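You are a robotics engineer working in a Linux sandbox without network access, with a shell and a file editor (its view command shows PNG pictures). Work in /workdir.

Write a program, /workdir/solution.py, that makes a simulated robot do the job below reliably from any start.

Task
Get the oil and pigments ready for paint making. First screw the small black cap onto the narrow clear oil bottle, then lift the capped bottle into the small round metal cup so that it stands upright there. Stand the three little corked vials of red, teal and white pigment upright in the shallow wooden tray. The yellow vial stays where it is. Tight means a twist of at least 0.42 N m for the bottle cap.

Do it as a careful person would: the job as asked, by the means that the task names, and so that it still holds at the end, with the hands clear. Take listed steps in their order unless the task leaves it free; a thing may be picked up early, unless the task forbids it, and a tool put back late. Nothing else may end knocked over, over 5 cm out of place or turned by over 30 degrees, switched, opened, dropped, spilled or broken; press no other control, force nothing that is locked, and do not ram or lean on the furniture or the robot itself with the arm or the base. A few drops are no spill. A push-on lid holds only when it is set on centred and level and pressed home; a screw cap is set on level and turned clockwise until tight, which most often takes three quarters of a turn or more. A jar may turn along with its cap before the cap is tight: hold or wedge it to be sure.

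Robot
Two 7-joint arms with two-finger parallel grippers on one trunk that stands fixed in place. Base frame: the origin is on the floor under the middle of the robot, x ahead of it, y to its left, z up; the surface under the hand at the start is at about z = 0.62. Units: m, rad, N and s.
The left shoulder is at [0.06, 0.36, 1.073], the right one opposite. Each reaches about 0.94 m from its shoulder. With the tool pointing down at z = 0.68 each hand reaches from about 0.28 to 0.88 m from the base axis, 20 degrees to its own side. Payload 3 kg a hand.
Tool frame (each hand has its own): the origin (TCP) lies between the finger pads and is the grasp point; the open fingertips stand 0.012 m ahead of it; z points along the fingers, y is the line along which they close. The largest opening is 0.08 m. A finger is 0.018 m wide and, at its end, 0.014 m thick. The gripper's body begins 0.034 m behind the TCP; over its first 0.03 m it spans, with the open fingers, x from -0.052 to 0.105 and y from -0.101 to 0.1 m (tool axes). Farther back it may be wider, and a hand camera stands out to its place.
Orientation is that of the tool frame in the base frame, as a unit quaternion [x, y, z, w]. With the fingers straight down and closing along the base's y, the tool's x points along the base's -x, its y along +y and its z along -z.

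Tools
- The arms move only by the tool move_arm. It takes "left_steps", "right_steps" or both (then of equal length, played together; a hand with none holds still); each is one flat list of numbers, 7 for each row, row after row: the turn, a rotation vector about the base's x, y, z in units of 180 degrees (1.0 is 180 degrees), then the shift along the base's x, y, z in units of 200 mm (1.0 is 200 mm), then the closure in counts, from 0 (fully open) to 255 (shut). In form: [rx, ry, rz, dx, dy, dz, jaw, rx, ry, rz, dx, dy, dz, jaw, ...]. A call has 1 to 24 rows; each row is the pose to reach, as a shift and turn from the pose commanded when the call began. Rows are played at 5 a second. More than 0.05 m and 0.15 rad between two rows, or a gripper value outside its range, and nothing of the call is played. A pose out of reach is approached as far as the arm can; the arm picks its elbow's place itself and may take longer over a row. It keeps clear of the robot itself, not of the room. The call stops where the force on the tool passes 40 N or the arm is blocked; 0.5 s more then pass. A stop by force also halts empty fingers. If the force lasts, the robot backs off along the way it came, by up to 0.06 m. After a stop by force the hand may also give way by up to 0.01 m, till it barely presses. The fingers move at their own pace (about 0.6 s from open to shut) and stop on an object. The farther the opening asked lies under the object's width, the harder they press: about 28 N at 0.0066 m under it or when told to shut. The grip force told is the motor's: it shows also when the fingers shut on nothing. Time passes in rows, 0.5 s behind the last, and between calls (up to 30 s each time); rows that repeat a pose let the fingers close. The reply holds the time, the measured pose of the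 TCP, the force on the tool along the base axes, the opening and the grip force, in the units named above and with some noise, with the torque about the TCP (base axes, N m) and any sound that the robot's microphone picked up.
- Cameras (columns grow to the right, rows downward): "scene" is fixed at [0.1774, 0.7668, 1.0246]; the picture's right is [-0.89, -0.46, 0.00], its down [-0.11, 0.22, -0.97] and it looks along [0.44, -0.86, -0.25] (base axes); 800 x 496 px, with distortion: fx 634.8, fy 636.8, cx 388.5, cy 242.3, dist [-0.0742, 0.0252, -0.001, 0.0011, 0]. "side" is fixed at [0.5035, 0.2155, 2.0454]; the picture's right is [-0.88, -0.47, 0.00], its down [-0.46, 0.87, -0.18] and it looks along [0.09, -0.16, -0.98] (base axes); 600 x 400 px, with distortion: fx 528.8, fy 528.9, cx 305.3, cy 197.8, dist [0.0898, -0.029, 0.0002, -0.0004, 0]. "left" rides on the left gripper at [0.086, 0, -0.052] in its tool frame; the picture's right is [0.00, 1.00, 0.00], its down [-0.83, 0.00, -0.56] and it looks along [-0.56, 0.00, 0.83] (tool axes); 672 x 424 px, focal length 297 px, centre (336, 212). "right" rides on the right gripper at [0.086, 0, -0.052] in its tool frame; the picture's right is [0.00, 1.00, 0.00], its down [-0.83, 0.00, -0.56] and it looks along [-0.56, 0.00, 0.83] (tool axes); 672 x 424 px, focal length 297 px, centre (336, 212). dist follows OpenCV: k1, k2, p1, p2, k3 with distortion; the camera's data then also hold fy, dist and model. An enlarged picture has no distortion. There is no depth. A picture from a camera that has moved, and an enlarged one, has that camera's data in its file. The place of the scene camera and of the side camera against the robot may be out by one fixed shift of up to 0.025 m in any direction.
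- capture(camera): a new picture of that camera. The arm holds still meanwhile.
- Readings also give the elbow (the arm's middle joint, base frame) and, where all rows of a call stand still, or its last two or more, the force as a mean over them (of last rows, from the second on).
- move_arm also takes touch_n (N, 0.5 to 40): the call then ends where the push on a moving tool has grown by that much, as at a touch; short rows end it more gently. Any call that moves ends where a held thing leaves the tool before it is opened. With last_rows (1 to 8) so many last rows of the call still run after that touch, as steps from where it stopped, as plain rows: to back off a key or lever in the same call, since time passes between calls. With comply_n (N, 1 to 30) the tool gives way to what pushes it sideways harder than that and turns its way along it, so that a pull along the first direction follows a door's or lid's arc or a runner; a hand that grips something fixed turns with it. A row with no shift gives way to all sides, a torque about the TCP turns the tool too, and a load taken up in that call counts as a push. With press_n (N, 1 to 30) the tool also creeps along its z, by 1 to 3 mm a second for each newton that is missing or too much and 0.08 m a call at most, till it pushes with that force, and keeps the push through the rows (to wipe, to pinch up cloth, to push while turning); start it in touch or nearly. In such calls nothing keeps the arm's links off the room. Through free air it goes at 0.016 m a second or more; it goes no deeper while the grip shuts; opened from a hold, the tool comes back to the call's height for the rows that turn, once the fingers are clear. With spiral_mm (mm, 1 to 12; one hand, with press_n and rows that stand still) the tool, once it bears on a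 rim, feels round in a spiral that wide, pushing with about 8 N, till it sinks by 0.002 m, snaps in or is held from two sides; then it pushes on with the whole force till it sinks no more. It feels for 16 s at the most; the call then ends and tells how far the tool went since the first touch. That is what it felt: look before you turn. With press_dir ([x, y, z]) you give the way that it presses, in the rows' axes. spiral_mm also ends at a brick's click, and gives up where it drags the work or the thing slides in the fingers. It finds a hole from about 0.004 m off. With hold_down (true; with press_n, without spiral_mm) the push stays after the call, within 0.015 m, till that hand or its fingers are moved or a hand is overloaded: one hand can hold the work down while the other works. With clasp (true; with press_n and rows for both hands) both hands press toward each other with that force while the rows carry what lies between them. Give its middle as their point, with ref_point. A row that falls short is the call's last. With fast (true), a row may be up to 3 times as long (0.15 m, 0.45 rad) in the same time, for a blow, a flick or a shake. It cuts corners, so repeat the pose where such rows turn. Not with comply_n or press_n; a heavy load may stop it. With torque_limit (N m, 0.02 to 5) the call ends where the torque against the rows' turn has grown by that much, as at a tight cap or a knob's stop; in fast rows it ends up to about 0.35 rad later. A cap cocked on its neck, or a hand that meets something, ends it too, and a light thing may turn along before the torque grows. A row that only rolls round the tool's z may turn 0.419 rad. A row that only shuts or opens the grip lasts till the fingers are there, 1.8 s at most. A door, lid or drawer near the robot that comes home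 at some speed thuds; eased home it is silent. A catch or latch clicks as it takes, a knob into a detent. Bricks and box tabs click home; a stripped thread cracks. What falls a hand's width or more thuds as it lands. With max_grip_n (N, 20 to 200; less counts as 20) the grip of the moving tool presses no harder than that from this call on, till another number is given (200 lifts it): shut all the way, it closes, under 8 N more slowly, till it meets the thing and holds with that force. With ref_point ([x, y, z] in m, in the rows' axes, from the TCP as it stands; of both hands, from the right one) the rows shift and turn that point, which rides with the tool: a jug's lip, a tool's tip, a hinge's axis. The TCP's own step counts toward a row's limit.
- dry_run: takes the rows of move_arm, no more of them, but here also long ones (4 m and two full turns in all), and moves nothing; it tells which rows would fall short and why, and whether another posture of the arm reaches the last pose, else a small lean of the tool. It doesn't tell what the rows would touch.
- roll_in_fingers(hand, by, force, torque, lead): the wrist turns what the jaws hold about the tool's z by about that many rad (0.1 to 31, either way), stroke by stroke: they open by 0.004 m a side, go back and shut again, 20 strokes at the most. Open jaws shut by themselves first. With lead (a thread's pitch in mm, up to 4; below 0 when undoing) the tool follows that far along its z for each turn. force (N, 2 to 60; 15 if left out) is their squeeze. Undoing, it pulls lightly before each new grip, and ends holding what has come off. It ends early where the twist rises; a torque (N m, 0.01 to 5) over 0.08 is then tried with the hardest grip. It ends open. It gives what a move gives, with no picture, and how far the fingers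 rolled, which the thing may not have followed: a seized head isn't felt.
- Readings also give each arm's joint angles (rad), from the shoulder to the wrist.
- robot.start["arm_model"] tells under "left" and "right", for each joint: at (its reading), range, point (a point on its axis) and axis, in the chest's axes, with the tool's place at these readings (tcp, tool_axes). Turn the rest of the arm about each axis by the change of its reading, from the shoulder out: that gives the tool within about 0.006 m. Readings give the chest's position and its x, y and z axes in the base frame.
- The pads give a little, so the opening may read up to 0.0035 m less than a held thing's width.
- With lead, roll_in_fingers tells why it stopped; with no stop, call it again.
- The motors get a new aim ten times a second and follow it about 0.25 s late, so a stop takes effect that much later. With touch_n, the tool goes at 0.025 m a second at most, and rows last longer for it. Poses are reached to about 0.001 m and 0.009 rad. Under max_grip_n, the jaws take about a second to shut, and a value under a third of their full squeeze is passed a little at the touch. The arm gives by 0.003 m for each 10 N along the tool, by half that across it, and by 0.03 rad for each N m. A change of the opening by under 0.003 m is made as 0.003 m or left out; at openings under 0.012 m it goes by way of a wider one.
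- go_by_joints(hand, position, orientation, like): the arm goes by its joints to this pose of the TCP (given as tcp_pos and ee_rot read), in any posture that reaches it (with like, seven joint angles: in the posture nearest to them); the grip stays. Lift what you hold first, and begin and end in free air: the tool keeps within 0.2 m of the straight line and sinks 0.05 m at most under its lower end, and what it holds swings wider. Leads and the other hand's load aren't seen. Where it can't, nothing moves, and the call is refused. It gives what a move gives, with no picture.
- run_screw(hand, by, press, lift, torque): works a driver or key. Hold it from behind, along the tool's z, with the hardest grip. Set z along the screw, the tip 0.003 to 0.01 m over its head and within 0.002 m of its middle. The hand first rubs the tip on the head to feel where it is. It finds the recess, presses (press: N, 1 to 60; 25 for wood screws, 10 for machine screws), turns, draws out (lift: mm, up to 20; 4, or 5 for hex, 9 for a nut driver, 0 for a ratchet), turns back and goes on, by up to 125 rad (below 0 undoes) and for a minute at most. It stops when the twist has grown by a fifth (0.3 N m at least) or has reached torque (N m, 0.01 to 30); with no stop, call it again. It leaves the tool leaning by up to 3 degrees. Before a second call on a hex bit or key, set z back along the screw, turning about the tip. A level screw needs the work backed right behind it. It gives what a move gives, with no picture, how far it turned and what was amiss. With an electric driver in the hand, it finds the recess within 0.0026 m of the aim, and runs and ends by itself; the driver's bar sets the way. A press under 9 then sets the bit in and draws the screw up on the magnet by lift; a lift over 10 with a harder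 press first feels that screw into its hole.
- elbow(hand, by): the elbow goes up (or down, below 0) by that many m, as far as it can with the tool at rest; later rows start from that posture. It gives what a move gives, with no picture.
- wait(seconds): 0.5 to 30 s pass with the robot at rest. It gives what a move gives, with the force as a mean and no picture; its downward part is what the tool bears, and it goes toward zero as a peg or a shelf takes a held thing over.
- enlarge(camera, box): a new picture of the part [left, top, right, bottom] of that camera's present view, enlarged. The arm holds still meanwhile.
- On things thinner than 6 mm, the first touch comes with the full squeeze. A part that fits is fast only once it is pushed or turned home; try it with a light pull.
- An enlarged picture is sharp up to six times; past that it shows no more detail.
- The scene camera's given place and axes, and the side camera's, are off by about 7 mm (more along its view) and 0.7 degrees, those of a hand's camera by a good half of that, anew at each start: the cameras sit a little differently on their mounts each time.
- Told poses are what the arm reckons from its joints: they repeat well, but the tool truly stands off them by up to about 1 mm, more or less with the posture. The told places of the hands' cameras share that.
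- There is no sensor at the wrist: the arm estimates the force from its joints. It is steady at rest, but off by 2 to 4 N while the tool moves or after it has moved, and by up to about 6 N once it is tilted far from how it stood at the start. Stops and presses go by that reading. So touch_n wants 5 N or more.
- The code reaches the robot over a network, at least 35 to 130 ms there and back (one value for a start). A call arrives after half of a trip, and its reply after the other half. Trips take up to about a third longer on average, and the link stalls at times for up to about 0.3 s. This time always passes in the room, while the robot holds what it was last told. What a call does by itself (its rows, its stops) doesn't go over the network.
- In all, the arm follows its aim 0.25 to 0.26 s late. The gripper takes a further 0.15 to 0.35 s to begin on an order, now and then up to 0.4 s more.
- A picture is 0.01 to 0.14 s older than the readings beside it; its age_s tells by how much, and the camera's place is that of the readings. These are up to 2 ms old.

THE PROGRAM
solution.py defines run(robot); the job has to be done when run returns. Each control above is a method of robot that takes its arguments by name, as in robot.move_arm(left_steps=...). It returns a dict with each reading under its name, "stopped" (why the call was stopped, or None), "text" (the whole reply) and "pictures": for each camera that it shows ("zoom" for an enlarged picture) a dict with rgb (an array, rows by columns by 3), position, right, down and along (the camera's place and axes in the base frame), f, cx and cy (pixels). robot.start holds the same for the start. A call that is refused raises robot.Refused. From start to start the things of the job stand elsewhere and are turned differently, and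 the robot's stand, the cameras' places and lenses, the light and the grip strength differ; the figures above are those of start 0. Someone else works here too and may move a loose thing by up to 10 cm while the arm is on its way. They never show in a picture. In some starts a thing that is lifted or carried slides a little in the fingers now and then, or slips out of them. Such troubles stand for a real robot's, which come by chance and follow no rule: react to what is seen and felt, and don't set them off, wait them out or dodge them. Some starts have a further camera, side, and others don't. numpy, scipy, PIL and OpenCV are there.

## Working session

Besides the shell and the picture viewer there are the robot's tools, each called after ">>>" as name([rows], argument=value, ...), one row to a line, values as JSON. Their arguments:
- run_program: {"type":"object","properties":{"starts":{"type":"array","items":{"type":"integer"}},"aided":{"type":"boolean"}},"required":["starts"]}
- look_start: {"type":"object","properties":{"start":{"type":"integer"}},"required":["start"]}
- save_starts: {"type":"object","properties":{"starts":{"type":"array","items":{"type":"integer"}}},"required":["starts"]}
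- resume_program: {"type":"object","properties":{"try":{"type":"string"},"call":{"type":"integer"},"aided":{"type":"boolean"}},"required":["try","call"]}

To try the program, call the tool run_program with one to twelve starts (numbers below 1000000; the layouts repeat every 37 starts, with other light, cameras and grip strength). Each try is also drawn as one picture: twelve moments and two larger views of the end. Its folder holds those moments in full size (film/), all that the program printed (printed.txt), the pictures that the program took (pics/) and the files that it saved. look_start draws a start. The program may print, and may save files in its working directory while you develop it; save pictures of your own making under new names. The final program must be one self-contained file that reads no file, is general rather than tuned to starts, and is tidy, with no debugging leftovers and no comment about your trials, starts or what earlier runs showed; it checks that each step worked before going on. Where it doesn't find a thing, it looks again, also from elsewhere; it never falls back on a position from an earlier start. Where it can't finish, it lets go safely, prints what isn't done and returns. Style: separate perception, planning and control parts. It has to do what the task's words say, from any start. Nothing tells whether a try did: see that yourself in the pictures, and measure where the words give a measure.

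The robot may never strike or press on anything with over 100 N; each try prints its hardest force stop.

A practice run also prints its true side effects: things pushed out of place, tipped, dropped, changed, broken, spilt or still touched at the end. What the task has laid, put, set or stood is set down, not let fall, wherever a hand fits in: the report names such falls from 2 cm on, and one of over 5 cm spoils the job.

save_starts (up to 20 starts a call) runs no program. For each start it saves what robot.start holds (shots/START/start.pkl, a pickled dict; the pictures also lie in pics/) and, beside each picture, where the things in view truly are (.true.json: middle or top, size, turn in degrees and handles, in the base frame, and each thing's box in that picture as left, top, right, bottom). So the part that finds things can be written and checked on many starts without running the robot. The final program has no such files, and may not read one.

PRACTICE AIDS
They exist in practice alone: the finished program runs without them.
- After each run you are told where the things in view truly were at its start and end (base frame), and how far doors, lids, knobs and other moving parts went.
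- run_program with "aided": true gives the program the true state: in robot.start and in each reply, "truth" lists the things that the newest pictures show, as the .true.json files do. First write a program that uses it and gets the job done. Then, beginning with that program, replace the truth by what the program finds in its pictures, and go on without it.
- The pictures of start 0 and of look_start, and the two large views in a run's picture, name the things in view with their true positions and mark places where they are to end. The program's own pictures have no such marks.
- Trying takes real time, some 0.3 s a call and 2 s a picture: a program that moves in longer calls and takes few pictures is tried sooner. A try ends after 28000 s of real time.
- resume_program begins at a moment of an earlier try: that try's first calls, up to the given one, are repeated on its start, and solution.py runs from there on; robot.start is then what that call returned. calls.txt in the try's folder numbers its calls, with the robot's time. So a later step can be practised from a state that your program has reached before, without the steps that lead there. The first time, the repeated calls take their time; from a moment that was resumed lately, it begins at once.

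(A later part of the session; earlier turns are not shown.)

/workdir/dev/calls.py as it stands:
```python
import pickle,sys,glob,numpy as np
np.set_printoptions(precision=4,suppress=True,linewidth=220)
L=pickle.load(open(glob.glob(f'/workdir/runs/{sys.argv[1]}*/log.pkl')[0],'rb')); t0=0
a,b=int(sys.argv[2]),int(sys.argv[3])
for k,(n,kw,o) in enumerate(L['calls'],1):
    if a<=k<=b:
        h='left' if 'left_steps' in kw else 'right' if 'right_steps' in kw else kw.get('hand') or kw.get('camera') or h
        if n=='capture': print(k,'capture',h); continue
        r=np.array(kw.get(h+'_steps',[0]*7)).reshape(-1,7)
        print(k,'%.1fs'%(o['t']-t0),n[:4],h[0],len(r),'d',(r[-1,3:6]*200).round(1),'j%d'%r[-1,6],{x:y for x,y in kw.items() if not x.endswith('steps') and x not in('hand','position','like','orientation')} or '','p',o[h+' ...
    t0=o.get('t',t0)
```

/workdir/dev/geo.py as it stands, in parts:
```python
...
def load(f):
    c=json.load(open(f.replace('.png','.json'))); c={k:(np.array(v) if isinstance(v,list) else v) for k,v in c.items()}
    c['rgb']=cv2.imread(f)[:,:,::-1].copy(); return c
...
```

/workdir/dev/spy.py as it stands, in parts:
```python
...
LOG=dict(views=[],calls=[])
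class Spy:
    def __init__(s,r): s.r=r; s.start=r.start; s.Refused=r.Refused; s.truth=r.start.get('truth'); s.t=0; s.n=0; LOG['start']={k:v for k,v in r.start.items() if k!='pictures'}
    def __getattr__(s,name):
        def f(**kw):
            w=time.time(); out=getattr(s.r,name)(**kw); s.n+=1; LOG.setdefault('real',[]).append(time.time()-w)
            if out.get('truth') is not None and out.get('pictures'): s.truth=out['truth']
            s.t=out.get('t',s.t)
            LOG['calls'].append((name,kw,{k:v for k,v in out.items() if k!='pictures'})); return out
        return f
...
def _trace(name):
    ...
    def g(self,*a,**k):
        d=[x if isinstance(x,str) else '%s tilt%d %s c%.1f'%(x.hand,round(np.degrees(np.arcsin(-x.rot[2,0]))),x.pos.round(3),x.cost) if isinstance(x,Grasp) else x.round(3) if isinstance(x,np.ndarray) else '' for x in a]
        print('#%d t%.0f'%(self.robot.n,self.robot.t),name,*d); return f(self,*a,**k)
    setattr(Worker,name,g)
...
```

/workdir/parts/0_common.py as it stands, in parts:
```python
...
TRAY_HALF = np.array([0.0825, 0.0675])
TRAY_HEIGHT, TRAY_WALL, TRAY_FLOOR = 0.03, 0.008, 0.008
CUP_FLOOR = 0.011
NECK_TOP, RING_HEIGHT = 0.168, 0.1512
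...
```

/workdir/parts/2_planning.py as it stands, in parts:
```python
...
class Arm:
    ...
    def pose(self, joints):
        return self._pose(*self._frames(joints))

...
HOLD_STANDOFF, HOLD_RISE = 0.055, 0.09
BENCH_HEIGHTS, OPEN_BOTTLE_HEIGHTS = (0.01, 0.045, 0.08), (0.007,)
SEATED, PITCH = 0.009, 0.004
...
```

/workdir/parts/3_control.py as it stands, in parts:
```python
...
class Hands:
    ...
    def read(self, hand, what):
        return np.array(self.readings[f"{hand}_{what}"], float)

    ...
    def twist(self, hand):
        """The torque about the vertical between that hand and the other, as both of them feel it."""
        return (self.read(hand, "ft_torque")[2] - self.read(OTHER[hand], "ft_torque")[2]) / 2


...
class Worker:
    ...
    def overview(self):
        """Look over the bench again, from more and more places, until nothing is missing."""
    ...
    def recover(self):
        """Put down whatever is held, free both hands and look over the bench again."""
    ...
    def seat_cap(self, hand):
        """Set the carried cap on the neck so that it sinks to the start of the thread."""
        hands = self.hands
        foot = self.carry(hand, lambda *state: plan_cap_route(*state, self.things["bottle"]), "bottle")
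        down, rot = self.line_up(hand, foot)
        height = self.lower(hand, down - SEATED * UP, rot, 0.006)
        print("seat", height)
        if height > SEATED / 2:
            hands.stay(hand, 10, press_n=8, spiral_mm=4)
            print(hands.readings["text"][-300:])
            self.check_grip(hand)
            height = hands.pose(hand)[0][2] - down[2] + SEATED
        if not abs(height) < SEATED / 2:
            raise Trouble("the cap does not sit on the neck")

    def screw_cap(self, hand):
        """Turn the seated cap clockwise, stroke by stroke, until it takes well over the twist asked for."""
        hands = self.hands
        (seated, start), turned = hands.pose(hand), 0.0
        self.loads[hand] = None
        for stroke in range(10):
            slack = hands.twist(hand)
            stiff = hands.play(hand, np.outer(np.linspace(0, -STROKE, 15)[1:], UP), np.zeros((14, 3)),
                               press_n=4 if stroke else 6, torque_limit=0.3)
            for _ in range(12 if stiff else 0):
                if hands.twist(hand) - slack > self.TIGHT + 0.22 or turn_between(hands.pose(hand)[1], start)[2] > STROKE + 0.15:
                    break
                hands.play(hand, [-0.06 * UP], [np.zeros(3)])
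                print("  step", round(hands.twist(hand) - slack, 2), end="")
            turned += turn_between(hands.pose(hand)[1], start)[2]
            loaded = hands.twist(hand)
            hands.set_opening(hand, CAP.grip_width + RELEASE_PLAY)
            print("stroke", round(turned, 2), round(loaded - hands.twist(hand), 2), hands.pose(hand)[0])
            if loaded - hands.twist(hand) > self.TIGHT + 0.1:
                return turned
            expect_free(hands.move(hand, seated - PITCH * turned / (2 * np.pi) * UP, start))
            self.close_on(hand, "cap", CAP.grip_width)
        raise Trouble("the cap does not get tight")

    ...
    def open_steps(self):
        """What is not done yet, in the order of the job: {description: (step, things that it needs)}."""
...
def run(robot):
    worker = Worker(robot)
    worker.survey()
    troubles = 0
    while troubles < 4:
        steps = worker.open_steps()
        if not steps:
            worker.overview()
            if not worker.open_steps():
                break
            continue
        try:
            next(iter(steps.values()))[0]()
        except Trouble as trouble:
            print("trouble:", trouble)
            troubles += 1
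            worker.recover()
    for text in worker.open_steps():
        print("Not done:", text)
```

```bash
cd /workdir && python3 dev/calls.py 011_start3 99 105 | cut -c1-260; echo; python3 dev/calls.py 011_start17 91 96 | cut -c1-260; echo; python3 dev/calls.py 011_start22 104 109 | cut -c1-260; cat runs/011_start3/printed.txt | head -14 | cut -c1-200; python3 - <<'E'
import pickle
L=pickle.load(open('/workdir/runs/011_start3/log.pkl','rb'))
for k,v in enumerate(L['views'][10:22],10):
    print(k,v['call'],v['hand'],[ (t['centre'],t['tilt'],t.get('foot_top_z')) for t in v['truth'] if 'oil' in t['name']])
print(L['calls'][26][2]['text'])
E
```

```text
99 capture right
100 2.0s move r 6 d [ 91.  -54.1   0. ] j255  p [0.8549, -0.0149, 0.864] F [-0.2, -1.6, -3.8] T [0.1, -0.08, 0.09] op 0.0336 
101 capture right
102 3.1s move r 12 d [ -0.1  -0.9 -58. ] j255 {'touch_n': 7} p [0.8553, -0.0154, 0.8065] F [0.3, 0.3, -4.0] T [-0.04, 0.01, -0.03] op 0.0336 
103 3.1s move r 12 d [  0.   0. -17.] j255 {'touch_n': 5} p [0.8552, -0.0153, 0.7924] F [-0.3, -0.6, 1.2] T [-0.06, 0.18, 0.03] op 0.0336 
104 2.1s move r 6 d [ 0.  0. 82.] j255  p [0.8551, -0.0152, 0.8712] F [1.1, -1.0, -3.0] T [0.0, 0.06, 0.19] op 0.0336 
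105 1.7s move r 1 d [ 0.  0. -6.] j255  p [0.8553, -0.0154, 0.8651] F [0.3, -0.8, -2.7] T [0.01, 0.18, -0.01] op 0.0336 

91 1.8s move r 6 d [79.3 61.5  0. ] j255  p [0.8462, -0.0792, 0.7029] F [0.1, 0.7, 0.8] T [0.01, 0.24, -0.22] op 0.0233 
92 capture right
93 0.9s move r 1 d [0.1 1.3 0. ] j255  p [0.8464, -0.077, 0.7029] F [0.4, -0.1, 0.2] T [0.06, 0.24, -0.11] op 0.0233 
94 1.7s move r 6 d [  0.    0.  -26.6] j255 {'touch_n': 7} p [0.8462, -0.0775, 0.6766] F [-0.1, 0.2, 2.4] T [0.0, 0.23, -0.08] op 0.0233 
95 3.0s move r 12 d [  0.   0. -17.] j255 {'touch_n': 5} p [0.8474, -0.0771, 0.6635] F [-1.4, -0.1, 6.7] T [-0.1, 0.36, -0.25] op 0.0233 
96 1.8s move r 6 d [ 0.  0. 82.] j255  p [0.8465, -0.0779, 0.7407] F [-0.8, -0.1, 0.4] T [-0.01, 0.12, 0.05] op 0.0233 

104 1.8s move r 6 d [96.  28.8  0. ] j255  p [0.7309, -0.1067, 0.7351] F [1.5, -0.5, -0.1] T [0.07, 0.1, -0.23] op 0.0232 
105 capture right
106 3.3s move r 13 d [ -0.1   0.3 -61.4] j255 {'touch_n': 7} p [0.7315, -0.1057, 0.6737] F [1.5, -0.4, 1.9] T [0.11, 0.33, -0.22] op 0.0232 
107 3.0s move r 12 d [  0.   0. -17.] j255 {'touch_n': 5} p [0.7317, -0.1053, 0.6602] F [1.0, -0.4, 5.6] T [0.07, 0.31, -0.15] op 0.0232 
108 1.7s move r 6 d [ 0.  0. 82.] j255  p [0.7314, -0.1059, 0.7388] F [1.1, -0.2, 0.4] T [-0.22, 0.24, -0.27] op 0.0232 
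109 1.9s move r 1 d [ 0.  0. -3.] j255  p [0.7312, -0.1058, 0.7362] F [1.7, -2.0, -0.2] T [0.09, 0.02, -0.31] op 0.0232 
#17 t21 pick bottle left tilt15 [0.381 0.236 0.781] c0.9
  SLID bottle [-15.5   0.8   9. ] tilt 13 view 12
#25 t43 set_down left [0.44  0.234 0.62 ]
  MOVED bottle [0.44  0.234 0.62 ] [0.416 0.241 0.62 ] tilt 0 view 13
#30 t48 pick bottle left tilt0 [0.416 0.241 0.781] c0.5
#38 t68 set_down left [0.44  0.234 0.62 ]
#44 t76 hold_bottle right tilt-88 [0.437 0.231 0.688] c1.2
#55 t94 pick cap left tilt0 [0.56  0.06  0.634] c0.2
seat -0.0004049495082911747
stroke 1.57 0.02 [0.4391 0.2333 0.7916]
stroke 3.14 0.02 [0.4386 0.2336 0.7879]
  step 0.41  step 0.5  step 0.6  step 0.68stroke 4.65 0.72 [0.4393 0.2333 0.7885]
#88 t157 pick bottle right tilt30 [0.439 0.234 0.784] c1.0
#101 t180 set_down right [ 0.855 -0.015  0.631]
10 19 left [([0.381, 0.236, 0.704], 0, [0.62, 0.788])]
11 21 left [([0.381, 0.236, 0.704], 0, [0.62, 0.788])]
12 25 left [([0.423, 0.238, 0.707], 13, [0.615, 0.799])]
13 30 left [([0.416, 0.241, 0.704], 0, [0.62, 0.788])]
14 32 left [([0.416, 0.241, 0.704], 0, [0.62, 0.788])]
15 34 left [([0.416, 0.241, 0.704], 0, [0.62, 0.788])]
16 38 left [([0.44, 0.235, 0.711], 0, [0.627, 0.795])]
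17 43 left [([0.439, 0.234, 0.704], 0, [0.62, 0.788])]
18 48 right [([0.439, 0.234, 0.704], 0, [0.62, 0.788])]
19 50 right [([0.439, 0.234, 0.704], 0, [0.62, 0.788])]
20 52 right [([0.439, 0.234, 0.704], 0, [0.62, 0.788])]
21 58 left [([0.439, 0.234, 0.704], 0, [0.62, 0.788])]
t: 45.9
left_tcp_pos: [0.4576, 0.2303, 0.7885]
left_ee_rot: [0.983, -0.129, -0.13, -0.016]
left_force: [0.5, 0.7, -1.7]
left_ft_torque: [-0.15, 0.12, 0.13]
left_opening: 0.0269
left_gripper_force: 35.1
left_joint angles: [0.3, 0.33, 0.012, 2.471, 0.019, 0.602, -3.107]
left_elbow: [0.2321, 0.3059, 1.3452]
right_tcp_pos: [0.4209, -0.3395, 1.0801]
right_ee_rot: [-0.248, 0.969, 0.001, 0.001]
right_force: [-0.1, -1.1, -1.0]
right_ft_torque: [-0.06, -0.1, 0.03]
right_opening: 0.0799
right_gripper_force: 0.0
right_joint angles: [-0.009, -0.593, 0.058, 2.616, 0.038, 1.117, -0.476]
right_elbow: [-0.0483, -0.3539, 1.381]
left joints allow a turn about the tool's z of: [1.222, -5.934]
chest position: [-0.0, -0.0, 1.073]
chest axes: [[1.0, 0.0, 0.0], [0.0, 1.0, 0.0], [0.0, 0.0, 1.0]]
stopped in row 4 (left hand): the force on the tool changed by as much as was asked; the commanded pose now lies on the row's line, as far along as the tool got
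```

```bash
cd /workdir && python3 - <<'E'
import re
def sub(f,a,b):
    s=open(f).read(); assert a in s,(f,a); open(f,'w').write(s.replace(a,b))
sub('parts/0_common.py','TRAY_FLOOR = 0.03, 0.008, 0.008','TRAY_FLOOR = 0.03, 0.008, 0.005')
sub('parts/0_common.py','CUP_FLOOR = 0.011','CUP_FLOOR = 0.008')
sub('parts/2_planning.py','(0.01, 0.045, 0.08), (0.007,)','(0.016, 0.045, 0.08), (0.016,)')
sub('parts/3_control.py','''        print("seat", height)\n''','')
sub('parts/3_control.py','''            print(hands.readings["text"][-300:])\n''','')
sub('parts/3_control.py','''                print("  step", round(hands.twist(hand) - slack, 2), end="")\n''','')
sub('parts/3_control.py','''            print("stroke", round(turned, 2), round(loaded - hands.twist(hand), 2), hands.pose(hand)[0])\n''','')
sub('parts/3_control.py','''    troubles = 0
    while troubles < 4:
        steps = worker.open_steps()
        if not steps:
            worker.overview()
            if not worker.open_steps():
                break
            continue
        try:
            next(iter(steps.values()))[0]()
        except Trouble as trouble:
            print("trouble:", trouble)
            troubles += 1
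            worker.recover()
''','''    troubles, troubled = 0, False
    while troubles < 6:
        try:
            if troubled:
                worker.recover()
                troubled = False
            steps = worker.open_steps()
            if not steps:
                worker.overview()
                if not worker.open_steps():
                    break
                continue
            next(iter(steps.values()))[0]()
        except Trouble as trouble:
            print("trouble:", trouble)
            troubles, troubled = troubles + 1, True
''')
sub('dev/spy.py',"print('#%d t%.0f'%(self.robot.n,self.robot.t),name,*d); return","print('#%d t%.0f'%(self.robot.n,self.robot.t),name,*d,file=TRACE); return")
sub('dev/spy.py',"class Spy:","""TRACE=open('trace.txt','w'); _print=print
def print(*a,file=None,**k):
    _print(*a,file=TRACE,flush=True,**k)
    if file is None: _print('#%d'%len(LOG['calls']),*a,**k)
class Spy:""")
E
cat dev/aided.py dev/spy.py > dev/aided_spy.py && python3 build.py aided_spy
```

```text
1217 lines
```

>>> run_program(starts=[0,1,2,4,5,7,8,9,10,11,12,13], aided=true)

```text
start 0: the program ran to its end; ended at 268 s after 149 calls; force stops 0; side effects: none; picture: runs/012_start0/film.png
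truly, at the start (base frame, m): linseed oil bottle middle [0.584, 0.334, 0.704], turned -26.0 degrees; medium cup middle [0.698, 0.042, 0.65], turned -111.0 degrees; pigment vial middle [0.504, -0.081, 0.648], turned -100.0 degrees; vial tray middle [0.89, -0.088, 0.635], turned 92.0 degrees; pigment vial middle [0.761, -0.191, 0.648], turned -97.0 degrees; pigment vial middle [0.561, -0.278, 0.648], turned 154.0 degrees; blue paint swatch middle [0.493, 0.61, 0.852], turned -90.0 degrees; desk fan vanes middle [0.855, 0.257, 0.885], turned to 0.0 degrees (shut 0.0, open 180.0); bottle cap middle [0.61, 0.06, 0.628], turned 0.0 degrees; pigment vial middle [0.79, -0.3, 0.648], turned 0.0 degrees
truly, at the end (base frame, m): linseed oil bottle middle [0.698, 0.043, 0.712], turned -57.0 degrees; medium cup middle [0.698, 0.042, 0.65], turned -111.0 degrees; pigment vial middle [0.847, -0.061, 0.653], turned -10.0 degrees; vial tray middle [0.89, -0.088, 0.635], turned 92.0 degrees; pigment vial middle [0.862, -0.103, 0.653], turned -82.0 degrees; pigment vial middle [0.85, -0.145, 0.653], turned -146.0 degrees; blue paint swatch middle [0.493, 0.61, 0.852], turned -90.0 degrees
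truly, parts that move: desk fan vanes turns from 0 (shut) to 180 (open) degrees: 0 at the start, 0 to 0 on the way, 0 at the end; desk fan speed dial turns from 0 (shut) to 120 (open) degrees: 0 at the start, 0 to 0 on the way, 0 at the end; top plan chest drawer slides from 0 (shut) to 613 (open) mm: 0 at the start, 0 to 0 on the way, 0 at the end; second plan chest drawer slides from 0 (shut) to 613 (open) mm: 0 at the start, 0 to 0 on the way, 0 at the end; third plan chest drawer slides from 0 (shut) to 613 (open) mm: 0 at the start, 0 to 0 on the way, 0 at the end; fourth plan chest drawer slides from 0 (shut) to 613 (open) mm: 0 at the start, 0 to 0 on the way, 0 at the end; radio volume knob turns from 0 (shut) to 270 (open) degrees: 0 at the start, 0 to 0 on the way, 0 at the end; radio tuning knob turns from 0 (shut) to 270 (open) degrees: 0 at the start, 0 to 0 on the way, 0 at the end
#139   SLID white [-0.5  2.2  1. ] tilt 0 view 39
#149 END calls 149 views 43 sim 267 real 998

start 1: the program crashed; ended at 227 s after 122 calls; force stops 0; side effects: oil bottle tipped; oil bottle was dropped, not set down; picture: runs/012_start1/film.png
truly, at the start (base frame, m): linseed oil bottle middle [0.499, 0.283, 0.704], turned -112.0 degrees; medium cup middle [0.451, 0.134, 0.65], turned -15.0 degrees; pigment vial middle [0.503, -0.064, 0.648], turned 42.0 degrees; vial tray middle [0.86, -0.13, 0.635], turned 162.0 degrees; pigment vial middle [0.423, -0.044, 0.648], turned -85.0 degrees; pigment vial middle [0.36, -0.35, 0.648], turned 39.0 degrees; desk fan vanes middle [0.755, 0.207, 0.885], turned to 0.0 degrees (shut 0.0, open 180.0); desk fan middle [0.795, 0.222, 0.819], turned -70.0 degrees; blue paint swatch middle [0.393, 0.56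, 0.852], turned -90.0 degrees; desk fan speed dial middle [0.729, 0.198, 0.667], turned to 0.0 degrees (shut 0.0, open 120.0); light box dimmer dial middle [0.466, 0.62, 0.895], turned to 0.0 degrees (shut 0.0, open 120.0); bottle cap middle [0.51, 0.01, 0.628], turned 0.0 degrees
truly, at the end (base frame, m): linseed oil bottle middle [0.321, 0.224, 0.652], turned -32.0 degrees; medium cup middle [0.45, 0.133, 0.65], turned -16.0 degrees; pigment vial middle [0.86, -0.129, 0.653], turned 162.0 degrees; vial tray middle [0.86, -0.13, 0.635], turned 162.0 degrees; pigment vial middle [0.423, -0.044, 0.648], turned -85.0 degrees; pigment vial middle [0.36, -0.35, 0.648], turned 39.0 degrees; blue paint swatch middle [0.393, 0.56, 0.852], turned -90.0 degrees; light box dimmer dial middle [0.466, 0.62, 0.895], turned to 0.0 degrees (shut 0.0, open 120.0); desk fan vanes middle [0.755, 0.207, 0.885], turned to 0.0 degrees (shut 0.0, open 180.0)
truly, parts that move: desk fan vanes turns from 0 (shut) to 180 (open) degrees: 0 at the start, 0 to 0 on the way, 0 at the end; desk fan speed dial turns from 0 (shut) to 120 (open) degrees: 0 at the start, 0 to 0 on the way, 0 at the end; light box dimmer dial turns from 0 (shut) to 120 (open) degrees: 0 at the start, 0 to 0 on the way, 0 at the end; top plan chest drawer slides from 0 (shut) to 613 (open) mm: 0 at the start, 0 to 0 on the way, 0 at the end; second plan chest drawer slides from 0 (shut) to 613 (open) mm: 0 at the start, 0 to 0 on the way, 0 at the end; third plan chest drawer slides from 0 (shut) to 613 (open) mm: 0 at the start, 0 to 0 on the way, 0 at the end; radio volume knob turns from 0 (shut) to 270 (open) degrees: 0 at the start, 0 to 0 on the way, 0 at the end; radio tuning knob turns from 0 (shut)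 to 270 (open) degrees: 0 at the start, 0 to 0 on the way, 0 at the end
#99   MOVED bottle [0.451 0.134 0.628] [0.448 0.13  0.702] tilt 0 view 25
#104   MOVED bottle [0.448 0.13  0.702] [0.417 0.336 0.915] tilt 0 view 26
#117   MOVED bottle [0.417 0.335 0.915] [0.415 0.334 0.906] tilt 2 view 30
#122   MOVED bottle [0.415 0.334 0.906] [0.321 0.224 0.608] tilt 90 view 31
#122 END calls 122 views 32 sim 227 real 1053
lying bottle {'name': 'linseed oil bottle', 'centre': [0.321, 0.224, 0.652], 'size': [0.064, 0.064, 0.168], 'yaw': -32.0, 'tilt': 90, 'foot_top_z': [0.608, 0.695]}

start 2: the program crashed; ended at 112 s after 61 calls; force stops 0; side effects: none; picture: runs/012_start2/film.png
truly, at the start (base frame, m): linseed oil bottle middle [0.417, 0.33, 0.704], turned 168.0 degrees; medium cup middle [0.856, 0.025, 0.65], turned 154.0 degrees; pigment vial middle [0.391, -0.149, 0.648], turned -145.0 degrees; vial tray middle [0.702, -0.057, 0.635], turned -91.0 degrees; pigment vial middle [0.476, -0.163, 0.648], turned -118.0 degrees; pigment vial middle [0.55, -0.318, 0.648], turned 64.0 degrees; desk fan vanes middle [0.805, 0.357, 0.885], turned to 0.0 degrees (shut 0.0, open 180.0); pigment vial middle [0.74, -0.2, 0.648], turned 0.0 degrees; bottle cap middle [0.56, 0.16, 0.628], turned 0.0 degrees; radio volume knob middle [0.871, -0.302, 0.676], turned to 0.0 degrees (shut 0.0, open 270.0); radio middle [0.922, -0.25, 0.716], turned -90.0 degrees; radio tuning knob middle [0.871, -0.349, 0.676], turned to 0.0 degrees (shut 0.0, open 270.0); desk fan speed dial middle [0.779, 0.348, 0.667], turned to 0.0 degrees (shut 0.0, open 120.0); desk fan middle [0.845, 0.372, 0.819], turned -70.0 degrees
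truly, at the end (base frame, m): linseed oil bottle middle [0.44, 0.305, 0.704], turned 168.0 degrees; medium cup middle [0.856, 0.025, 0.65], turned 154.0 degrees; pigment vial middle [0.391, -0.149, 0.648], turned -145.0 degrees; vial tray middle [0.702, -0.057, 0.635], turned -91.0 degrees; pigment vial middle [0.476, -0.163, 0.648], turned -118.0 degrees; pigment vial middle [0.55, -0.318, 0.648], turned 64.0 degrees; desk fan vanes middle [0.805, 0.357, 0.885], turned to 0.0 degrees (shut 0.0, open 180.0); track light switch middle [0.376, -0.734, 1.1], turned to -7.0 degrees (shut -7.0, open 7.0); studio light switch middle [0.33, -0.734, 1.1], turned to 7.0 degrees (shut -7.0, open 7.0); wet room light switch middle [0.284, -0.734, 1.1], turned to 7.0 degrees (shut -7.0, open 7.0); bottle cap middle [0.536, 0.141, 0.628], turned -103.0 degrees
truly, parts that move: desk fan vanes turns from 0 (shut) to 180 (open) degrees: 0 at the start, 0 to 0 on the way, 0 at the end; radio volume knob turns from 0 (shut) to 270 (open) degrees: 0 at the start, 0 to 0 on the way, 0 at the end; radio tuning knob turns from 0 (shut) to 270 (open) degrees: 0 at the start, 0 to 0 on the way, 0 at the end; desk fan speed dial turns from 0 (shut) to 120 (open) degrees: 0 at the start, 0 to 0 on the way, 0 at the end; track light switch turns from -7 (shut) to 7 (open) degrees: -7 at the start, -7 to -7 on the way, -7 at the end; studio light switch turns from -7 (shut) to 7 (open) degrees: 7 at the start, 7 to 7 on the way, 7 at the end; wet room light switch turns from -7 (shut) to 7 (open) degrees: 7 at the start, 7 to 7 on the way, 7 at the end; top plan chest drawer slides from 0 (shut) to 613 (open) mm: 0 at the start, 0 to 0 on the way, 0 at the end
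#48 trouble: the cap slipped out of the fingers
#61   MOVED cap [0.56  0.159 0.794] [0.536 0.141 0.62 ] tilt 180 view 21
#61 END calls 61 views 22 sim 112 real 450
lying cap {'name': 'bottle cap', 'centre': [0.536, 0.141, 0.628], 'size': [0.034, 0.034, 0.016], 'yaw': -103.0, 'tilt': 180, 'foot_top_z': [0.62, 0.636]}

start 4: the program ran to its end; ended at 244 s after 152 calls; force stops 0; side effects: none; picture: runs/012_start4/film.png
truly, at the start (base frame, m): linseed oil bottle middle [0.556, 0.231, 0.704], turned 119.0 degrees; medium cup middle [0.763, -0.035, 0.65], turned 18.0 degrees; pigment vial middle [0.546, 0.071, 0.648], turned -74.0 degrees; vial tray middle [0.561, -0.1, 0.635], turned 1.0 degrees; pigment vial middle [0.707, -0.389, 0.648], turned 114.0 degrees; pigment vial middle [0.894, -0.314, 0.648], turned 107.0 degrees; desk fan vanes middle [0.855, 0.257, 0.885], turned to 0.0 degrees (shut 0.0, open 180.0); bottle cap middle [0.61, 0.06, 0.628], turned 0.0 degrees; pigment vial middle [0.79, -0.3, 0.648], turned 0.0 degrees; blue paint swatch middle [0.493, 0.61, 0.852], turned -90.0 degrees; desk fan speed dial middle [0.829, 0.248, 0.667], turned to 0.0 degrees (shut 0.0, open 120.0); desk fan middle [0.895, 0.272, 0.819], turned -70.0 degrees; radio volume knob middle [0.921, -0.402, 0.676], turned to 0.0 degrees (shut 0.0, open 270.0); light box dimmer dial middle [0.566, 0.67, 0.895], turned to 0.0 degrees (shut 0.0, open 120.0); radio tuning knob middle [0.921, -0.449, 0.676], turned to 0.0 degrees (shut 0.0, open 270.0)
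truly, at the end (base frame, m): linseed oil bottle middle [0.763, -0.036, 0.712], turned 104.0 degrees; medium cup middle [0.763, -0.035, 0.65], turned 18.0 degrees; pigment vial middle [0.576, -0.071, 0.653], turned -74.0 degrees; vial tray middle [0.561, -0.1, 0.635], turned 1.0 degrees; pigment vial middle [0.575, -0.114, 0.653], turned 144.0 degrees; pigment vial middle [0.532, -0.101, 0.653], turned 77.0 degrees; blue paint swatch middle [0.493, 0.61, 0.852], turned -90.0 degrees; light box dimmer dial middle [0.566, 0.67, 0.895], turned to 0.0 degrees (shut 0.0, open 120.0)
truly, parts that move: desk fan vanes turns from 0 (shut) to 180 (open) degrees: 0 at the start, 0 to 0 on the way, 0 at the end; desk fan speed dial turns from 0 (shut) to 120 (open) degrees: 0 at the start, 0 to 0 on the way, 0 at the end; radio volume knob turns from 0 (shut) to 270 (open) degrees: 0 at the start, 0 to 0 on the way, 0 at the end; light box dimmer dial turns from 0 (shut) to 120 (open) degrees: 0 at the start, 0 to 0 on the way, 0 at the end; radio tuning knob turns from 0 (shut) to 270 (open) degrees: 0 at the start, 0 to 0 on the way, 0 at the end; top plan chest drawer slides from 0 (shut) to 613 (open) mm: 0 at the start, 0 to 0 on the way, 0 at the end; second plan chest drawer slides from 0 (shut) to 613 (open) mm: 0 at the start, 0 to 0 on the way, 0 at the end; third plan chest drawer slides from 0 (shut) to 613 (open) mm: 0 at the start, 0 to 0 on the way, 0 at the end
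#141   SLID white [-1.4 -1.   0.7] tilt 0 view 38
#152 END calls 152 views 43 sim 244 real 878

start 5: the program ran to its end; ended at 272 s after 150 calls; force stops 0; side effects: none; picture: runs/012_start5/film.png
truly, at the start (base frame, m): linseed oil bottle middle [0.594, 0.406, 0.704], turned 38.0 degrees; medium cup middle [0.882, 0.132, 0.65], turned 3.0 degrees; pigment vial middle [0.471, 0.001, 0.648], turned -71.0 degrees; vial tray middle [0.783, -0.04, 0.635], turned -87.0 degrees; pigment vial middle [0.632, -0.063, 0.648], turned 135.0 degrees; pigment vial middle [0.565, -0.195, 0.648], turned -56.0 degrees; pigment vial middle [0.84, -0.2, 0.648], turned 0.0 degrees
truly, at the end (base frame, m): linseed oil bottle middle [0.882, 0.132, 0.712], turned -19.0 degrees; medium cup middle [0.882, 0.132, 0.65], turned 3.0 degrees; pigment vial middle [0.786, -0.083, 0.653], turned -71.0 degrees; vial tray middle [0.783, -0.04, 0.635], turned -86.0 degrees; pigment vial middle [0.798, -0.039, 0.653], turned 136.0 degrees; pigment vial middle [0.755, -0.041, 0.653], turned -56.0 degrees; studio light switch middle [0.43, -0.734, 1.1], turned to 7.0 degrees (shut -7.0, open 7.0); wet room light switch middle [0.384, -0.734, 1.1], turned to 7.0 degrees (shut -7.0, open 7.0); track light switch middle [0.476, -0.734, 1.1], turned to -7.0 degrees (shut -7.0, open 7.0)
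truly, parts that move: studio light switch turns from -7 (shut) to 7 (open) degrees: 7 at the start, 7 to 7 on the way, 7 at the end; wet room light switch turns from -7 (shut) to 7 (open) degrees: 7 at the start, 7 to 7 on the way, 7 at the end; track light switch turns from -7 (shut) to 7 (open) degrees: -7 at the start, -7 to -7 on the way, -7 at the end; desk fan vanes turns from 0 (shut) to 180 (open) degrees: 0 at the start, 0 to 0 on the way, 0 at the end; desk fan speed dial turns from 0 (shut) to 120 (open) degrees: 0 at the start, 0 to 0 on the way, 0 at the end; top plan chest drawer slides from 0 (shut) to 613 (open) mm: 0 at the start, 0 to 0 on the way, 0 at the end; second plan chest drawer slides from 0 (shut) to 613 (open) mm: 0 at the start, 0 to 0 on the way, 0 at the end; third plan chest drawer slides from 0 (shut) to 613 (open) mm: 0 at the start, 0 to 0 on the way, 0 at the end
#150 END calls 150 views 43 sim 272 real 1093

start 7: the program ran to its end; ended at 254 s after 149 calls; force stops 0; side effects: none; picture: runs/012_start7/film.png
truly, at the start (base frame, m): linseed oil bottle middle [0.633, 0.343, 0.704], turned -53.0 degrees; medium cup middle [0.79, 0.097, 0.65], turned -84.0 degrees; pigment vial middle [0.61, -0.115, 0.648], turned 51.0 degrees; vial tray middle [0.752, -0.058, 0.635], turned 89.0 degrees; pigment vial middle [0.615, -0.261, 0.648], turned -116.0 degrees; pigment vial middle [0.858, -0.197, 0.648], turned 149.0 degrees; desk fan vanes middle [0.855, 0.307, 0.885], turned to 0.0 degrees (shut 0.0, open 180.0); bottle cap middle [0.61, 0.11, 0.628], turned 0.0 degrees
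truly, at the end (base frame, m): linseed oil bottle middle [0.791, 0.097, 0.712], turned -53.0 degrees; medium cup middle [0.79, 0.097, 0.65], turned -84.0 degrees; pigment vial middle [0.724, -0.043, 0.653], turned 51.0 degrees; vial tray middle [0.752, -0.058, 0.635], turned 89.0 degrees; pigment vial middle [0.752, -0.087, 0.653], turned -100.0 degrees; pigment vial middle [0.766, -0.045, 0.653], turned 164.0 degrees
truly, parts that move: desk fan vanes turns from 0 (shut) to 180 (open) degrees: 0 at the start, 0 to 0 on the way, 0 at the end; studio light switch turns from -7 (shut) to 7 (open) degrees: 7 at the start, 7 to 7 on the way, 7 at the end; desk fan speed dial turns from 0 (shut) to 120 (open) degrees: 0 at the start, 0 to 0 on the way, 0 at the end; top plan chest drawer slides from 0 (shut) to 613 (open) mm: 0 at the start, 0 to 0 on the way, 0 at the end; second plan chest drawer slides from 0 (shut) to 613 (open) mm: 0 at the start, 0 to 0 on the way, 0 at the end; third plan chest drawer slides from 0 (shut) to 613 (open) mm: 0 at the start, 0 to 0 on the way, 0 at the end; radio volume knob turns from 0 (shut) to 270 (open) degrees: 0 at the start, 0 to 0 on the way, 0 at the end; radio tuning knob turns from 0 (shut) to 270 (open) degrees: 0 at the start, 0 to 0 on the way, 0 at the end
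#149 END calls 149 views 43 sim 254 real 929

start 8: the program ran to its end; ended at 295 s after 151 calls; force stops 0; side effects: none; picture: runs/012_start8/film.png
truly, at the start (base frame, m): linseed oil bottle middle [0.578, 0.501, 0.704], turned 62.0 degrees; medium cup middle [0.775, 0.138, 0.65], turned 17.0 degrees; pigment vial middle [0.661, 0.264, 0.648], turned 131.0 degrees; vial tray middle [0.815, -0.006, 0.635], turned -5.0 degrees; pigment vial middle [0.626, -0.012, 0.648], turned -81.0 degrees; pigment vial middle [0.521, -0.312, 0.648], turned -55.0 degrees; blue paint swatch middle [0.493, 0.71, 0.852], turned -90.0 degrees; bottle cap middle [0.61, 0.16, 0.628], turned 0.0 degrees
truly, at the end (base frame, m): linseed oil bottle middle [0.775, 0.138, 0.712], turned 46.0 degrees; medium cup middle [0.775, 0.138, 0.65], turned 17.0 degrees; pigment vial middle [0.774, 0.012, 0.653], turned 71.0 degrees; vial tray middle [0.815, -0.006, 0.635], turned -5.0 degrees; pigment vial middle [0.815, -0.006, 0.653], turned -66.0 degrees; pigment vial middle [0.784, -0.031, 0.653], turned -54.0 degrees; track light switch middle [0.426, -0.734, 1.1], turned to -7.0 degrees (shut -7.0, open 7.0); studio light switch middle [0.38, -0.734, 1.1], turned to 7.0 degrees (shut -7.0, open 7.0); wet room light switch middle [0.334, -0.734, 1.1], turned to 7.0 degrees (shut -7.0, open 7.0); blue paint swatch middle [0.493, 0.71, 0.852], turned -90.0 degrees
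truly, parts that move: track light switch turns from -7 (shut) to 7 (open) degrees: -7 at the start, -7 to -7 on the way, -7 at the end; studio light switch turns from -7 (shut) to 7 (open) degrees: 7 at the start, 7 to 7 on the way, 7 at the end; wet room light switch turns from -7 (shut) to 7 (open) degrees: 7 at the start, 7 to 7 on the way, 7 at the end; desk fan vanes turns from 0 (shut) to 180 (open) degrees: 0 at the start, 0 to 0 on the way, 0 at the end; top plan chest drawer slides from 0 (shut) to 613 (open) mm: 0 at the start, 0 to 0 on the way, 0 at the end; desk fan speed dial turns from 0 (shut) to 120 (open) degrees: 0 at the start, 0 to 0 on the way, 0 at the end; second plan chest drawer slides from 0 (shut) to 613 (open) mm: 0 at the start, 0 to 0 on the way, 0 at the end; third plan chest drawer slides from 0 (shut) to 613 (open) mm: 0 at the start, 0 to 0 on the way, 0 at the end
#49   SLID cap [-0.6 -0.1  3.4] tilt 1 view 19
#151 END calls 151 views 43 sim 294 real 1069

start 9: the program ran to its end; ended at 275 s after 148 calls; force stops 0; side effects: none; picture: runs/012_start9/film.png
truly, at the start (base frame, m): linseed oil bottle middle [0.562, 0.415, 0.704], turned 97.0 degrees; medium cup middle [0.901, 0.13, 0.65], turned 149.0 degrees; pigment vial middle [0.781, -0.024, 0.648], turned 151.0 degrees; vial tray middle [0.612, -0.142, 0.635], turned 82.0 degrees; pigment vial middle [0.434, -0.133, 0.648], turned 176.0 degrees; pigment vial middle [0.853, -0.118, 0.648], turned 72.0 degrees; pigment vial middle [0.79, -0.2, 0.648], turned 0.0 degrees; bottle cap middle [0.61, 0.16, 0.628], turned 0.0 degrees; desk fan vanes middle [0.855, 0.357, 0.885], turned to 0.0 degrees (shut 0.0, open 180.0); blue paint swatch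 middle [0.493, 0.71, 0.852], turned -90.0 degrees; desk fan speed dial middle [0.829, 0.348, 0.667], turned to 0.0 degrees (shut 0.0, open 120.0)
truly, at the end (base frame, m): linseed oil bottle middle [0.902, 0.129, 0.712], turned 21.0 degrees; medium cup middle [0.901, 0.13, 0.65], turned 149.0 degrees; pigment vial middle [0.638, -0.16, 0.653], turned 122.0 degrees; vial tray middle [0.612, -0.142, 0.635], turned 82.0 degrees; pigment vial middle [0.596, -0.154, 0.653], turned 178.0 degrees; pigment vial middle [0.616, -0.113, 0.653], turned -47.0 degrees; blue paint swatch middle [0.493, 0.71, 0.852], turned -90.0 degrees
truly, parts that move: desk fan vanes turns from 0 (shut) to 180 (open) degrees: 0 at the start, 0 to 0 on the way, 0 at the end; desk fan speed dial turns from 0 (shut) to 120 (open) degrees: 0 at the start, 0 to 0 on the way, 0 at the end; top plan chest drawer slides from 0 (shut) to 613 (open) mm: 0 at the start, 0 to 0 on the way, 0 at the end; light box dimmer dial turns from 0 (shut) to 120 (open) degrees: 0 at the start, 0 to 0 on the way, 0 at the end; second plan chest drawer slides from 0 (shut) to 613 (open) mm: 0 at the start, 0 to 0 on the way, 0 at the end; third plan chest drawer slides from 0 (shut) to 613 (open) mm: 0 at the start, 0 to 0 on the way, 0 at the end; fourth plan chest drawer slides from 0 (shut) to 613 (open) mm: 0 at the start, 0 to 0 on the way, 0 at the end; radio volume knob turns from 0 (shut) to 270 (open) degrees: 0 at the start, 0 to 0 on the way, 0 at the end
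#148 END calls 148 views 43 sim 275 real 1052

start 10: the program ran to its end; ended at 247 s after 155 calls; force stops 0; side effects: none; picture: runs/012_start10/film.png
truly, at the start (base frame, m): linseed oil bottle middle [0.554, -0.032, 0.704], turned -37.0 degrees; medium cup middle [0.785, 0.011, 0.65], turned -111.0 degrees; pigment vial middle [0.567, -0.21, 0.648], turned -145.0 degrees; vial tray middle [0.792, -0.136, 0.635], turned 11.0 degrees; pigment vial middle [0.777, -0.354, 0.648], turned 40.0 degrees; pigment vial middle [0.57, -0.481, 0.648], turned 58.0 degrees; desk fan vanes middle [0.855, 0.257, 0.885], turned to 0.0 degrees (shut 0.0, open 180.0); bottle cap middle [0.61, 0.06, 0.628], turned 0.0 degrees; desk fan middle [0.895, 0.272, 0.819], turned -70.0 degrees; desk fan speed dial middle [0.829, 0.248, 0.667], turned to 0.0 degrees (shut 0.0, open 120.0); desk fan plug middle [1.078, 0.05, 0.8], turned -90.0 degrees
truly, at the end (base frame, m): linseed oil bottle middle [0.785, 0.01, 0.712], turned -31.0 degrees; medium cup middle [0.785, 0.011, 0.65], turned -111.0 degrees; pigment vial middle [0.789, -0.122, 0.653], turned -130.0 degrees; vial tray middle [0.792, -0.136, 0.635], turned 11.0 degrees; pigment vial middle [0.798, -0.164, 0.653], turned 38.0 degrees; pigment vial middle [0.75, -0.143, 0.653], turned 132.0 degrees; blue paint swatch middle [0.493, 0.61, 0.852], turned -90.0 degrees
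truly, parts that move: desk fan vanes turns from 0 (shut) to 180 (open) degrees: 0 at the start, 0 to 0 on the way, 0 at the end; desk fan speed dial turns from 0 (shut) to 120 (open) degrees: 0 at the start, 0 to 0 on the way, 0 at the end; top plan chest drawer slides from 0 (shut) to 613 (open) mm: 0 at the start, 0 to 0 on the way, 0 at the end; second plan chest drawer slides from 0 (shut) to 613 (open) mm: 0 at the start, 0 to 0 on the way, 0 at the end; third plan chest drawer slides from 0 (shut) to 613 (open) mm: 0 at the start, 0 to 0 on the way, 0 at the end; radio volume knob turns from 0 (shut) to 270 (open) degrees: 0 at the start, 0 to 0 on the way, 0 at the end; radio tuning knob turns from 0 (shut) to 270 (open) degrees: 0 at the start, 0 to 0 on the way, 0 at the end
#89   SLID bottle [-1.1 -0.9  1.2] tilt 1 view 18
#155 END calls 155 views 38 sim 247 real 878

start 11: the program ran to its end; ended at 229 s after 132 calls; force stops 0; side effects: none; picture: runs/012_start11/film.png
truly, at the start (base frame, m): linseed oil bottle middle [0.5, 0.213, 0.704], turned -34.0 degrees; medium cup middle [0.875, 0.08, 0.65], turned -92.0 degrees; pigment vial middle [0.617, -0.193, 0.648], turned -100.0 degrees; vial tray middle [0.854, -0.096, 0.635], turned 70.0 degrees; pigment vial middle [0.602, -0.252, 0.648], turned -96.0 degrees; pigment vial middle [0.653, -0.38, 0.648], turned -21.0 degrees; desk fan vanes middle [0.905, 0.307, 0.885], turned to 0.0 degrees (shut 0.0, open 180.0); bottle cap middle [0.66, 0.11, 0.628], turned 0.0 degrees; desk fan speed dial middle [0.879, 0.298, 0.667], turned to 0.0 degrees (shut 0.0, open 120.0); desk fan middle [0.945, 0.322, 0.819], turned -70.0 degrees; pigment vial middle [0.84, -0.25,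 0.648], turned 0.0 degrees
truly, at the end (base frame, m): linseed oil bottle middle [0.876, 0.08, 0.712], turned -94.0 degrees; medium cup middle [0.875, 0.08, 0.65], turned -92.0 degrees; pigment vial middle [0.863, -0.113, 0.653], turned -38.0 degrees; vial tray middle [0.854, -0.096, 0.635], turned 70.0 degrees; pigment vial middle [0.828, -0.086, 0.653], turned -51.0 degrees; pigment vial middle [0.826, -0.131, 0.653], turned -6.0 degrees; studio light switch middle [0.43, -0.784, 1.1], turned to 7.0 degrees (shut -7.0, open 7.0); track light switch middle [0.476, -0.784, 1.1], turned to -7.0 degrees (shut -7.0, open 7.0)
truly, parts that move: desk fan vanes turns from 0 (shut) to 180 (open) degrees: 0 at the start, 0 to 0 on the way, 0 at the end; desk fan speed dial turns from 0 (shut) to 120 (open) degrees: 0 at the start, 0 to 0 on the way, 0 at the end; studio light switch turns from -7 (shut) to 7 (open) degrees: 7 at the start, 7 to 7 on the way, 7 at the end; wet room light switch turns from -7 (shut) to 7 (open) degrees: 7 at the start, 7 to 7 on the way, 7 at the end; track light switch turns from -7 (shut) to 7 (open) degrees: -7 at the start, -7 to -7 on the way, -7 at the end; top plan chest drawer slides from 0 (shut) to 613 (open) mm: 0 at the start, 0 to 0 on the way, 0 at the end; second plan chest drawer slides from 0 (shut) to 613 (open) mm: 0 at the start, 0 to 0 on the way, 0 at the end; third plan chest drawer slides from 0 (shut) to 613 (open) mm: 0 at the start, 0 to 0 on the way, 0 at the end
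#132 END calls 132 views 39 sim 228 real 791

start 12: the program ran to its end; ended at 272 s after 160 calls; force stops 0; side effects: none; picture: runs/012_start12/film.png
truly, at the start (base frame, m): linseed oil bottle middle [0.5, 0.334, 0.704], turned 28.0 degrees; medium cup middle [0.685, 0.058, 0.65], turned 7.0 degrees; pigment vial middle [0.557, -0.09, 0.648], turned 8.0 degrees; vial tray middle [0.825, -0.153, 0.635], turned -97.0 degrees; pigment vial middle [0.676, -0.351, 0.648], turned -15.0 degrees; pigment vial middle [0.643, -0.253, 0.648], turned -68.0 degrees; pigment vial middle [0.79, -0.3, 0.648], turned 0.0 degrees; desk fan vanes middle [0.855, 0.257, 0.885], turned to 0.0 degrees (shut 0.0, open 180.0); bottle cap middle [0.61, 0.06, 0.628], turned 0.0 degrees
truly, at the end (base frame, m): linseed oil bottle middle [0.685, 0.058, 0.712], turned 28.0 degrees; medium cup middle [0.685, 0.058, 0.65], turned 7.0 degrees; pigment vial middle [0.806, -0.194, 0.653], turned 8.0 degrees; vial tray middle [0.825, -0.153, 0.635], turned -97.0 degrees; pigment vial middle [0.799, -0.136, 0.653], turned 0.0 degrees; pigment vial middle [0.839, -0.154, 0.653], turned -57.0 degrees; blue paint swatch middle [0.493, 0.61, 0.852], turned -90.0 degrees
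truly, parts that move: desk fan vanes turns from 0 (shut) to 180 (open) degrees: 0 at the start, 0 to 0 on the way, 0 at the end; desk fan speed dial turns from 0 (shut) to 120 (open) degrees: 0 at the start, 0 to 0 on the way, 0 at the end; top plan chest drawer slides from 0 (shut) to 613 (open) mm: 0 at the start, 0 to 0 on the way, 0 at the end; second plan chest drawer slides from 0 (shut) to 613 (open) mm: 0 at the start, 0 to 0 on the way, 0 at the end; third plan chest drawer slides from 0 (shut) to 613 (open) mm: 0 at the start, 0 to 0 on the way, 0 at the end; fourth plan chest drawer slides from 0 (shut) to 613 (open) mm: 0 at the start, 0 to 0 on the way, 0 at the end; radio volume knob turns from 0 (shut) to 270 (open) degrees: 0 at the start, 0 to 0 on the way, 0 at the end; radio tuning knob turns from 0 (shut) to 270 (open) degrees: 0 at the start, 0 to 0 on the way, 0 at the end
#101 trouble: the white slipped out of the fingers
#105   MOVED white [ 0.643 -0.253  0.665] [ 0.644 -0.254  0.62 ] tilt 0 view 28
#160 END calls 160 views 47 sim 272 real 994

start 13: the program ran to its end; ended at 253 s after 147 calls; force stops 0; side effects: none; picture: runs/012_start13/film.png
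truly, at the start (base frame, m): linseed oil bottle middle [0.502, 0.207, 0.704], turned -129.0 degrees; medium cup middle [0.6, -0.058, 0.65], turned -70.0 degrees; pigment vial middle [0.476, 0.038, 0.648], turned -50.0 degrees; vial tray middle [0.783, -0.181, 0.635], turned -91.0 degrees; pigment vial middle [0.451, -0.074, 0.648], turned 112.0 degrees; pigment vial middle [0.502, -0.169, 0.648], turned 58.0 degrees; desk fan vanes middle [0.855, 0.257, 0.885], turned to 0.0 degrees (shut 0.0, open 180.0); desk fan middle [0.895, 0.272, 0.819], turned -70.0 degrees; blue paint swatch middle [0.493, 0.61, 0.852], turned -90.0 degrees; desk fan speed dial middle [0.829, 0.248, 0.667], turned to 0.0 degrees (shut 0.0, open 120.0); bottle cap middle [0.61, 0.06, 0.628], turned 0.0 degrees; light box dimmer dial middle [0.566, 0.67, 0.895], turned to 0.0 degrees (shut 0.0, open 120.0); pigment vial middle [0.79, -0.3, 0.648], turned 0.0 degrees
truly, at the end (base frame, m): linseed oil bottle middle [0.601, -0.057, 0.712], turned -135.0 degrees; medium cup middle [0.6, -0.058, 0.65], turned -70.0 degrees; pigment vial middle [0.784, -0.138, 0.653], turned -51.0 degrees; vial tray middle [0.783, -0.181, 0.635], turned -91.0 degrees; pigment vial middle [0.798, -0.196, 0.653], turned 96.0 degrees; pigment vial middle [0.754, -0.195, 0.653], turned 59.0 degrees; blue paint swatch middle [0.493, 0.61, 0.852], turned -90.0 degrees; light box dimmer dial middle [0.566, 0.67, 0.895], turned to 0.0 degrees (shut 0.0, open 120.0); bottle cap middle [0.601, -0.057, 0.792], turned 136.0 degrees
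truly, parts that move: desk fan vanes turns from 0 (shut) to 180 (open) degrees: 0 at the start, 0 to 0 on the way, 0 at the end; desk fan speed dial turns from 0 (shut) to 120 (open) degrees: 0 at the start, 0 to 0 on the way, 0 at the end; light box dimmer dial turns from 0 (shut) to 120 (open) degrees: 0 at the start, 0 to 0 on the way, 0 at the end; top plan chest drawer slides from 0 (shut) to 613 (open) mm: 0 at the start, 0 to 0 on the way, 0 at the end; second plan chest drawer slides from 0 (shut) to 613 (open) mm: 0 at the start, 0 to 0 on the way, 0 at the end; third plan chest drawer slides from 0 (shut) to 613 (open) mm: 0 at the start, 0 to 0 on the way, 0 at the end; fourth plan chest drawer slides from 0 (shut) to 613 (open) mm: 0 at the start, 0 to 0 on the way, 0 at the end; radio volume knob turns from 0 (shut) to 270 (open) degrees: 0 at the start, 0 to 0 on the way, 0 at the end
#147 END calls 147 views 43 sim 253 real 924
```

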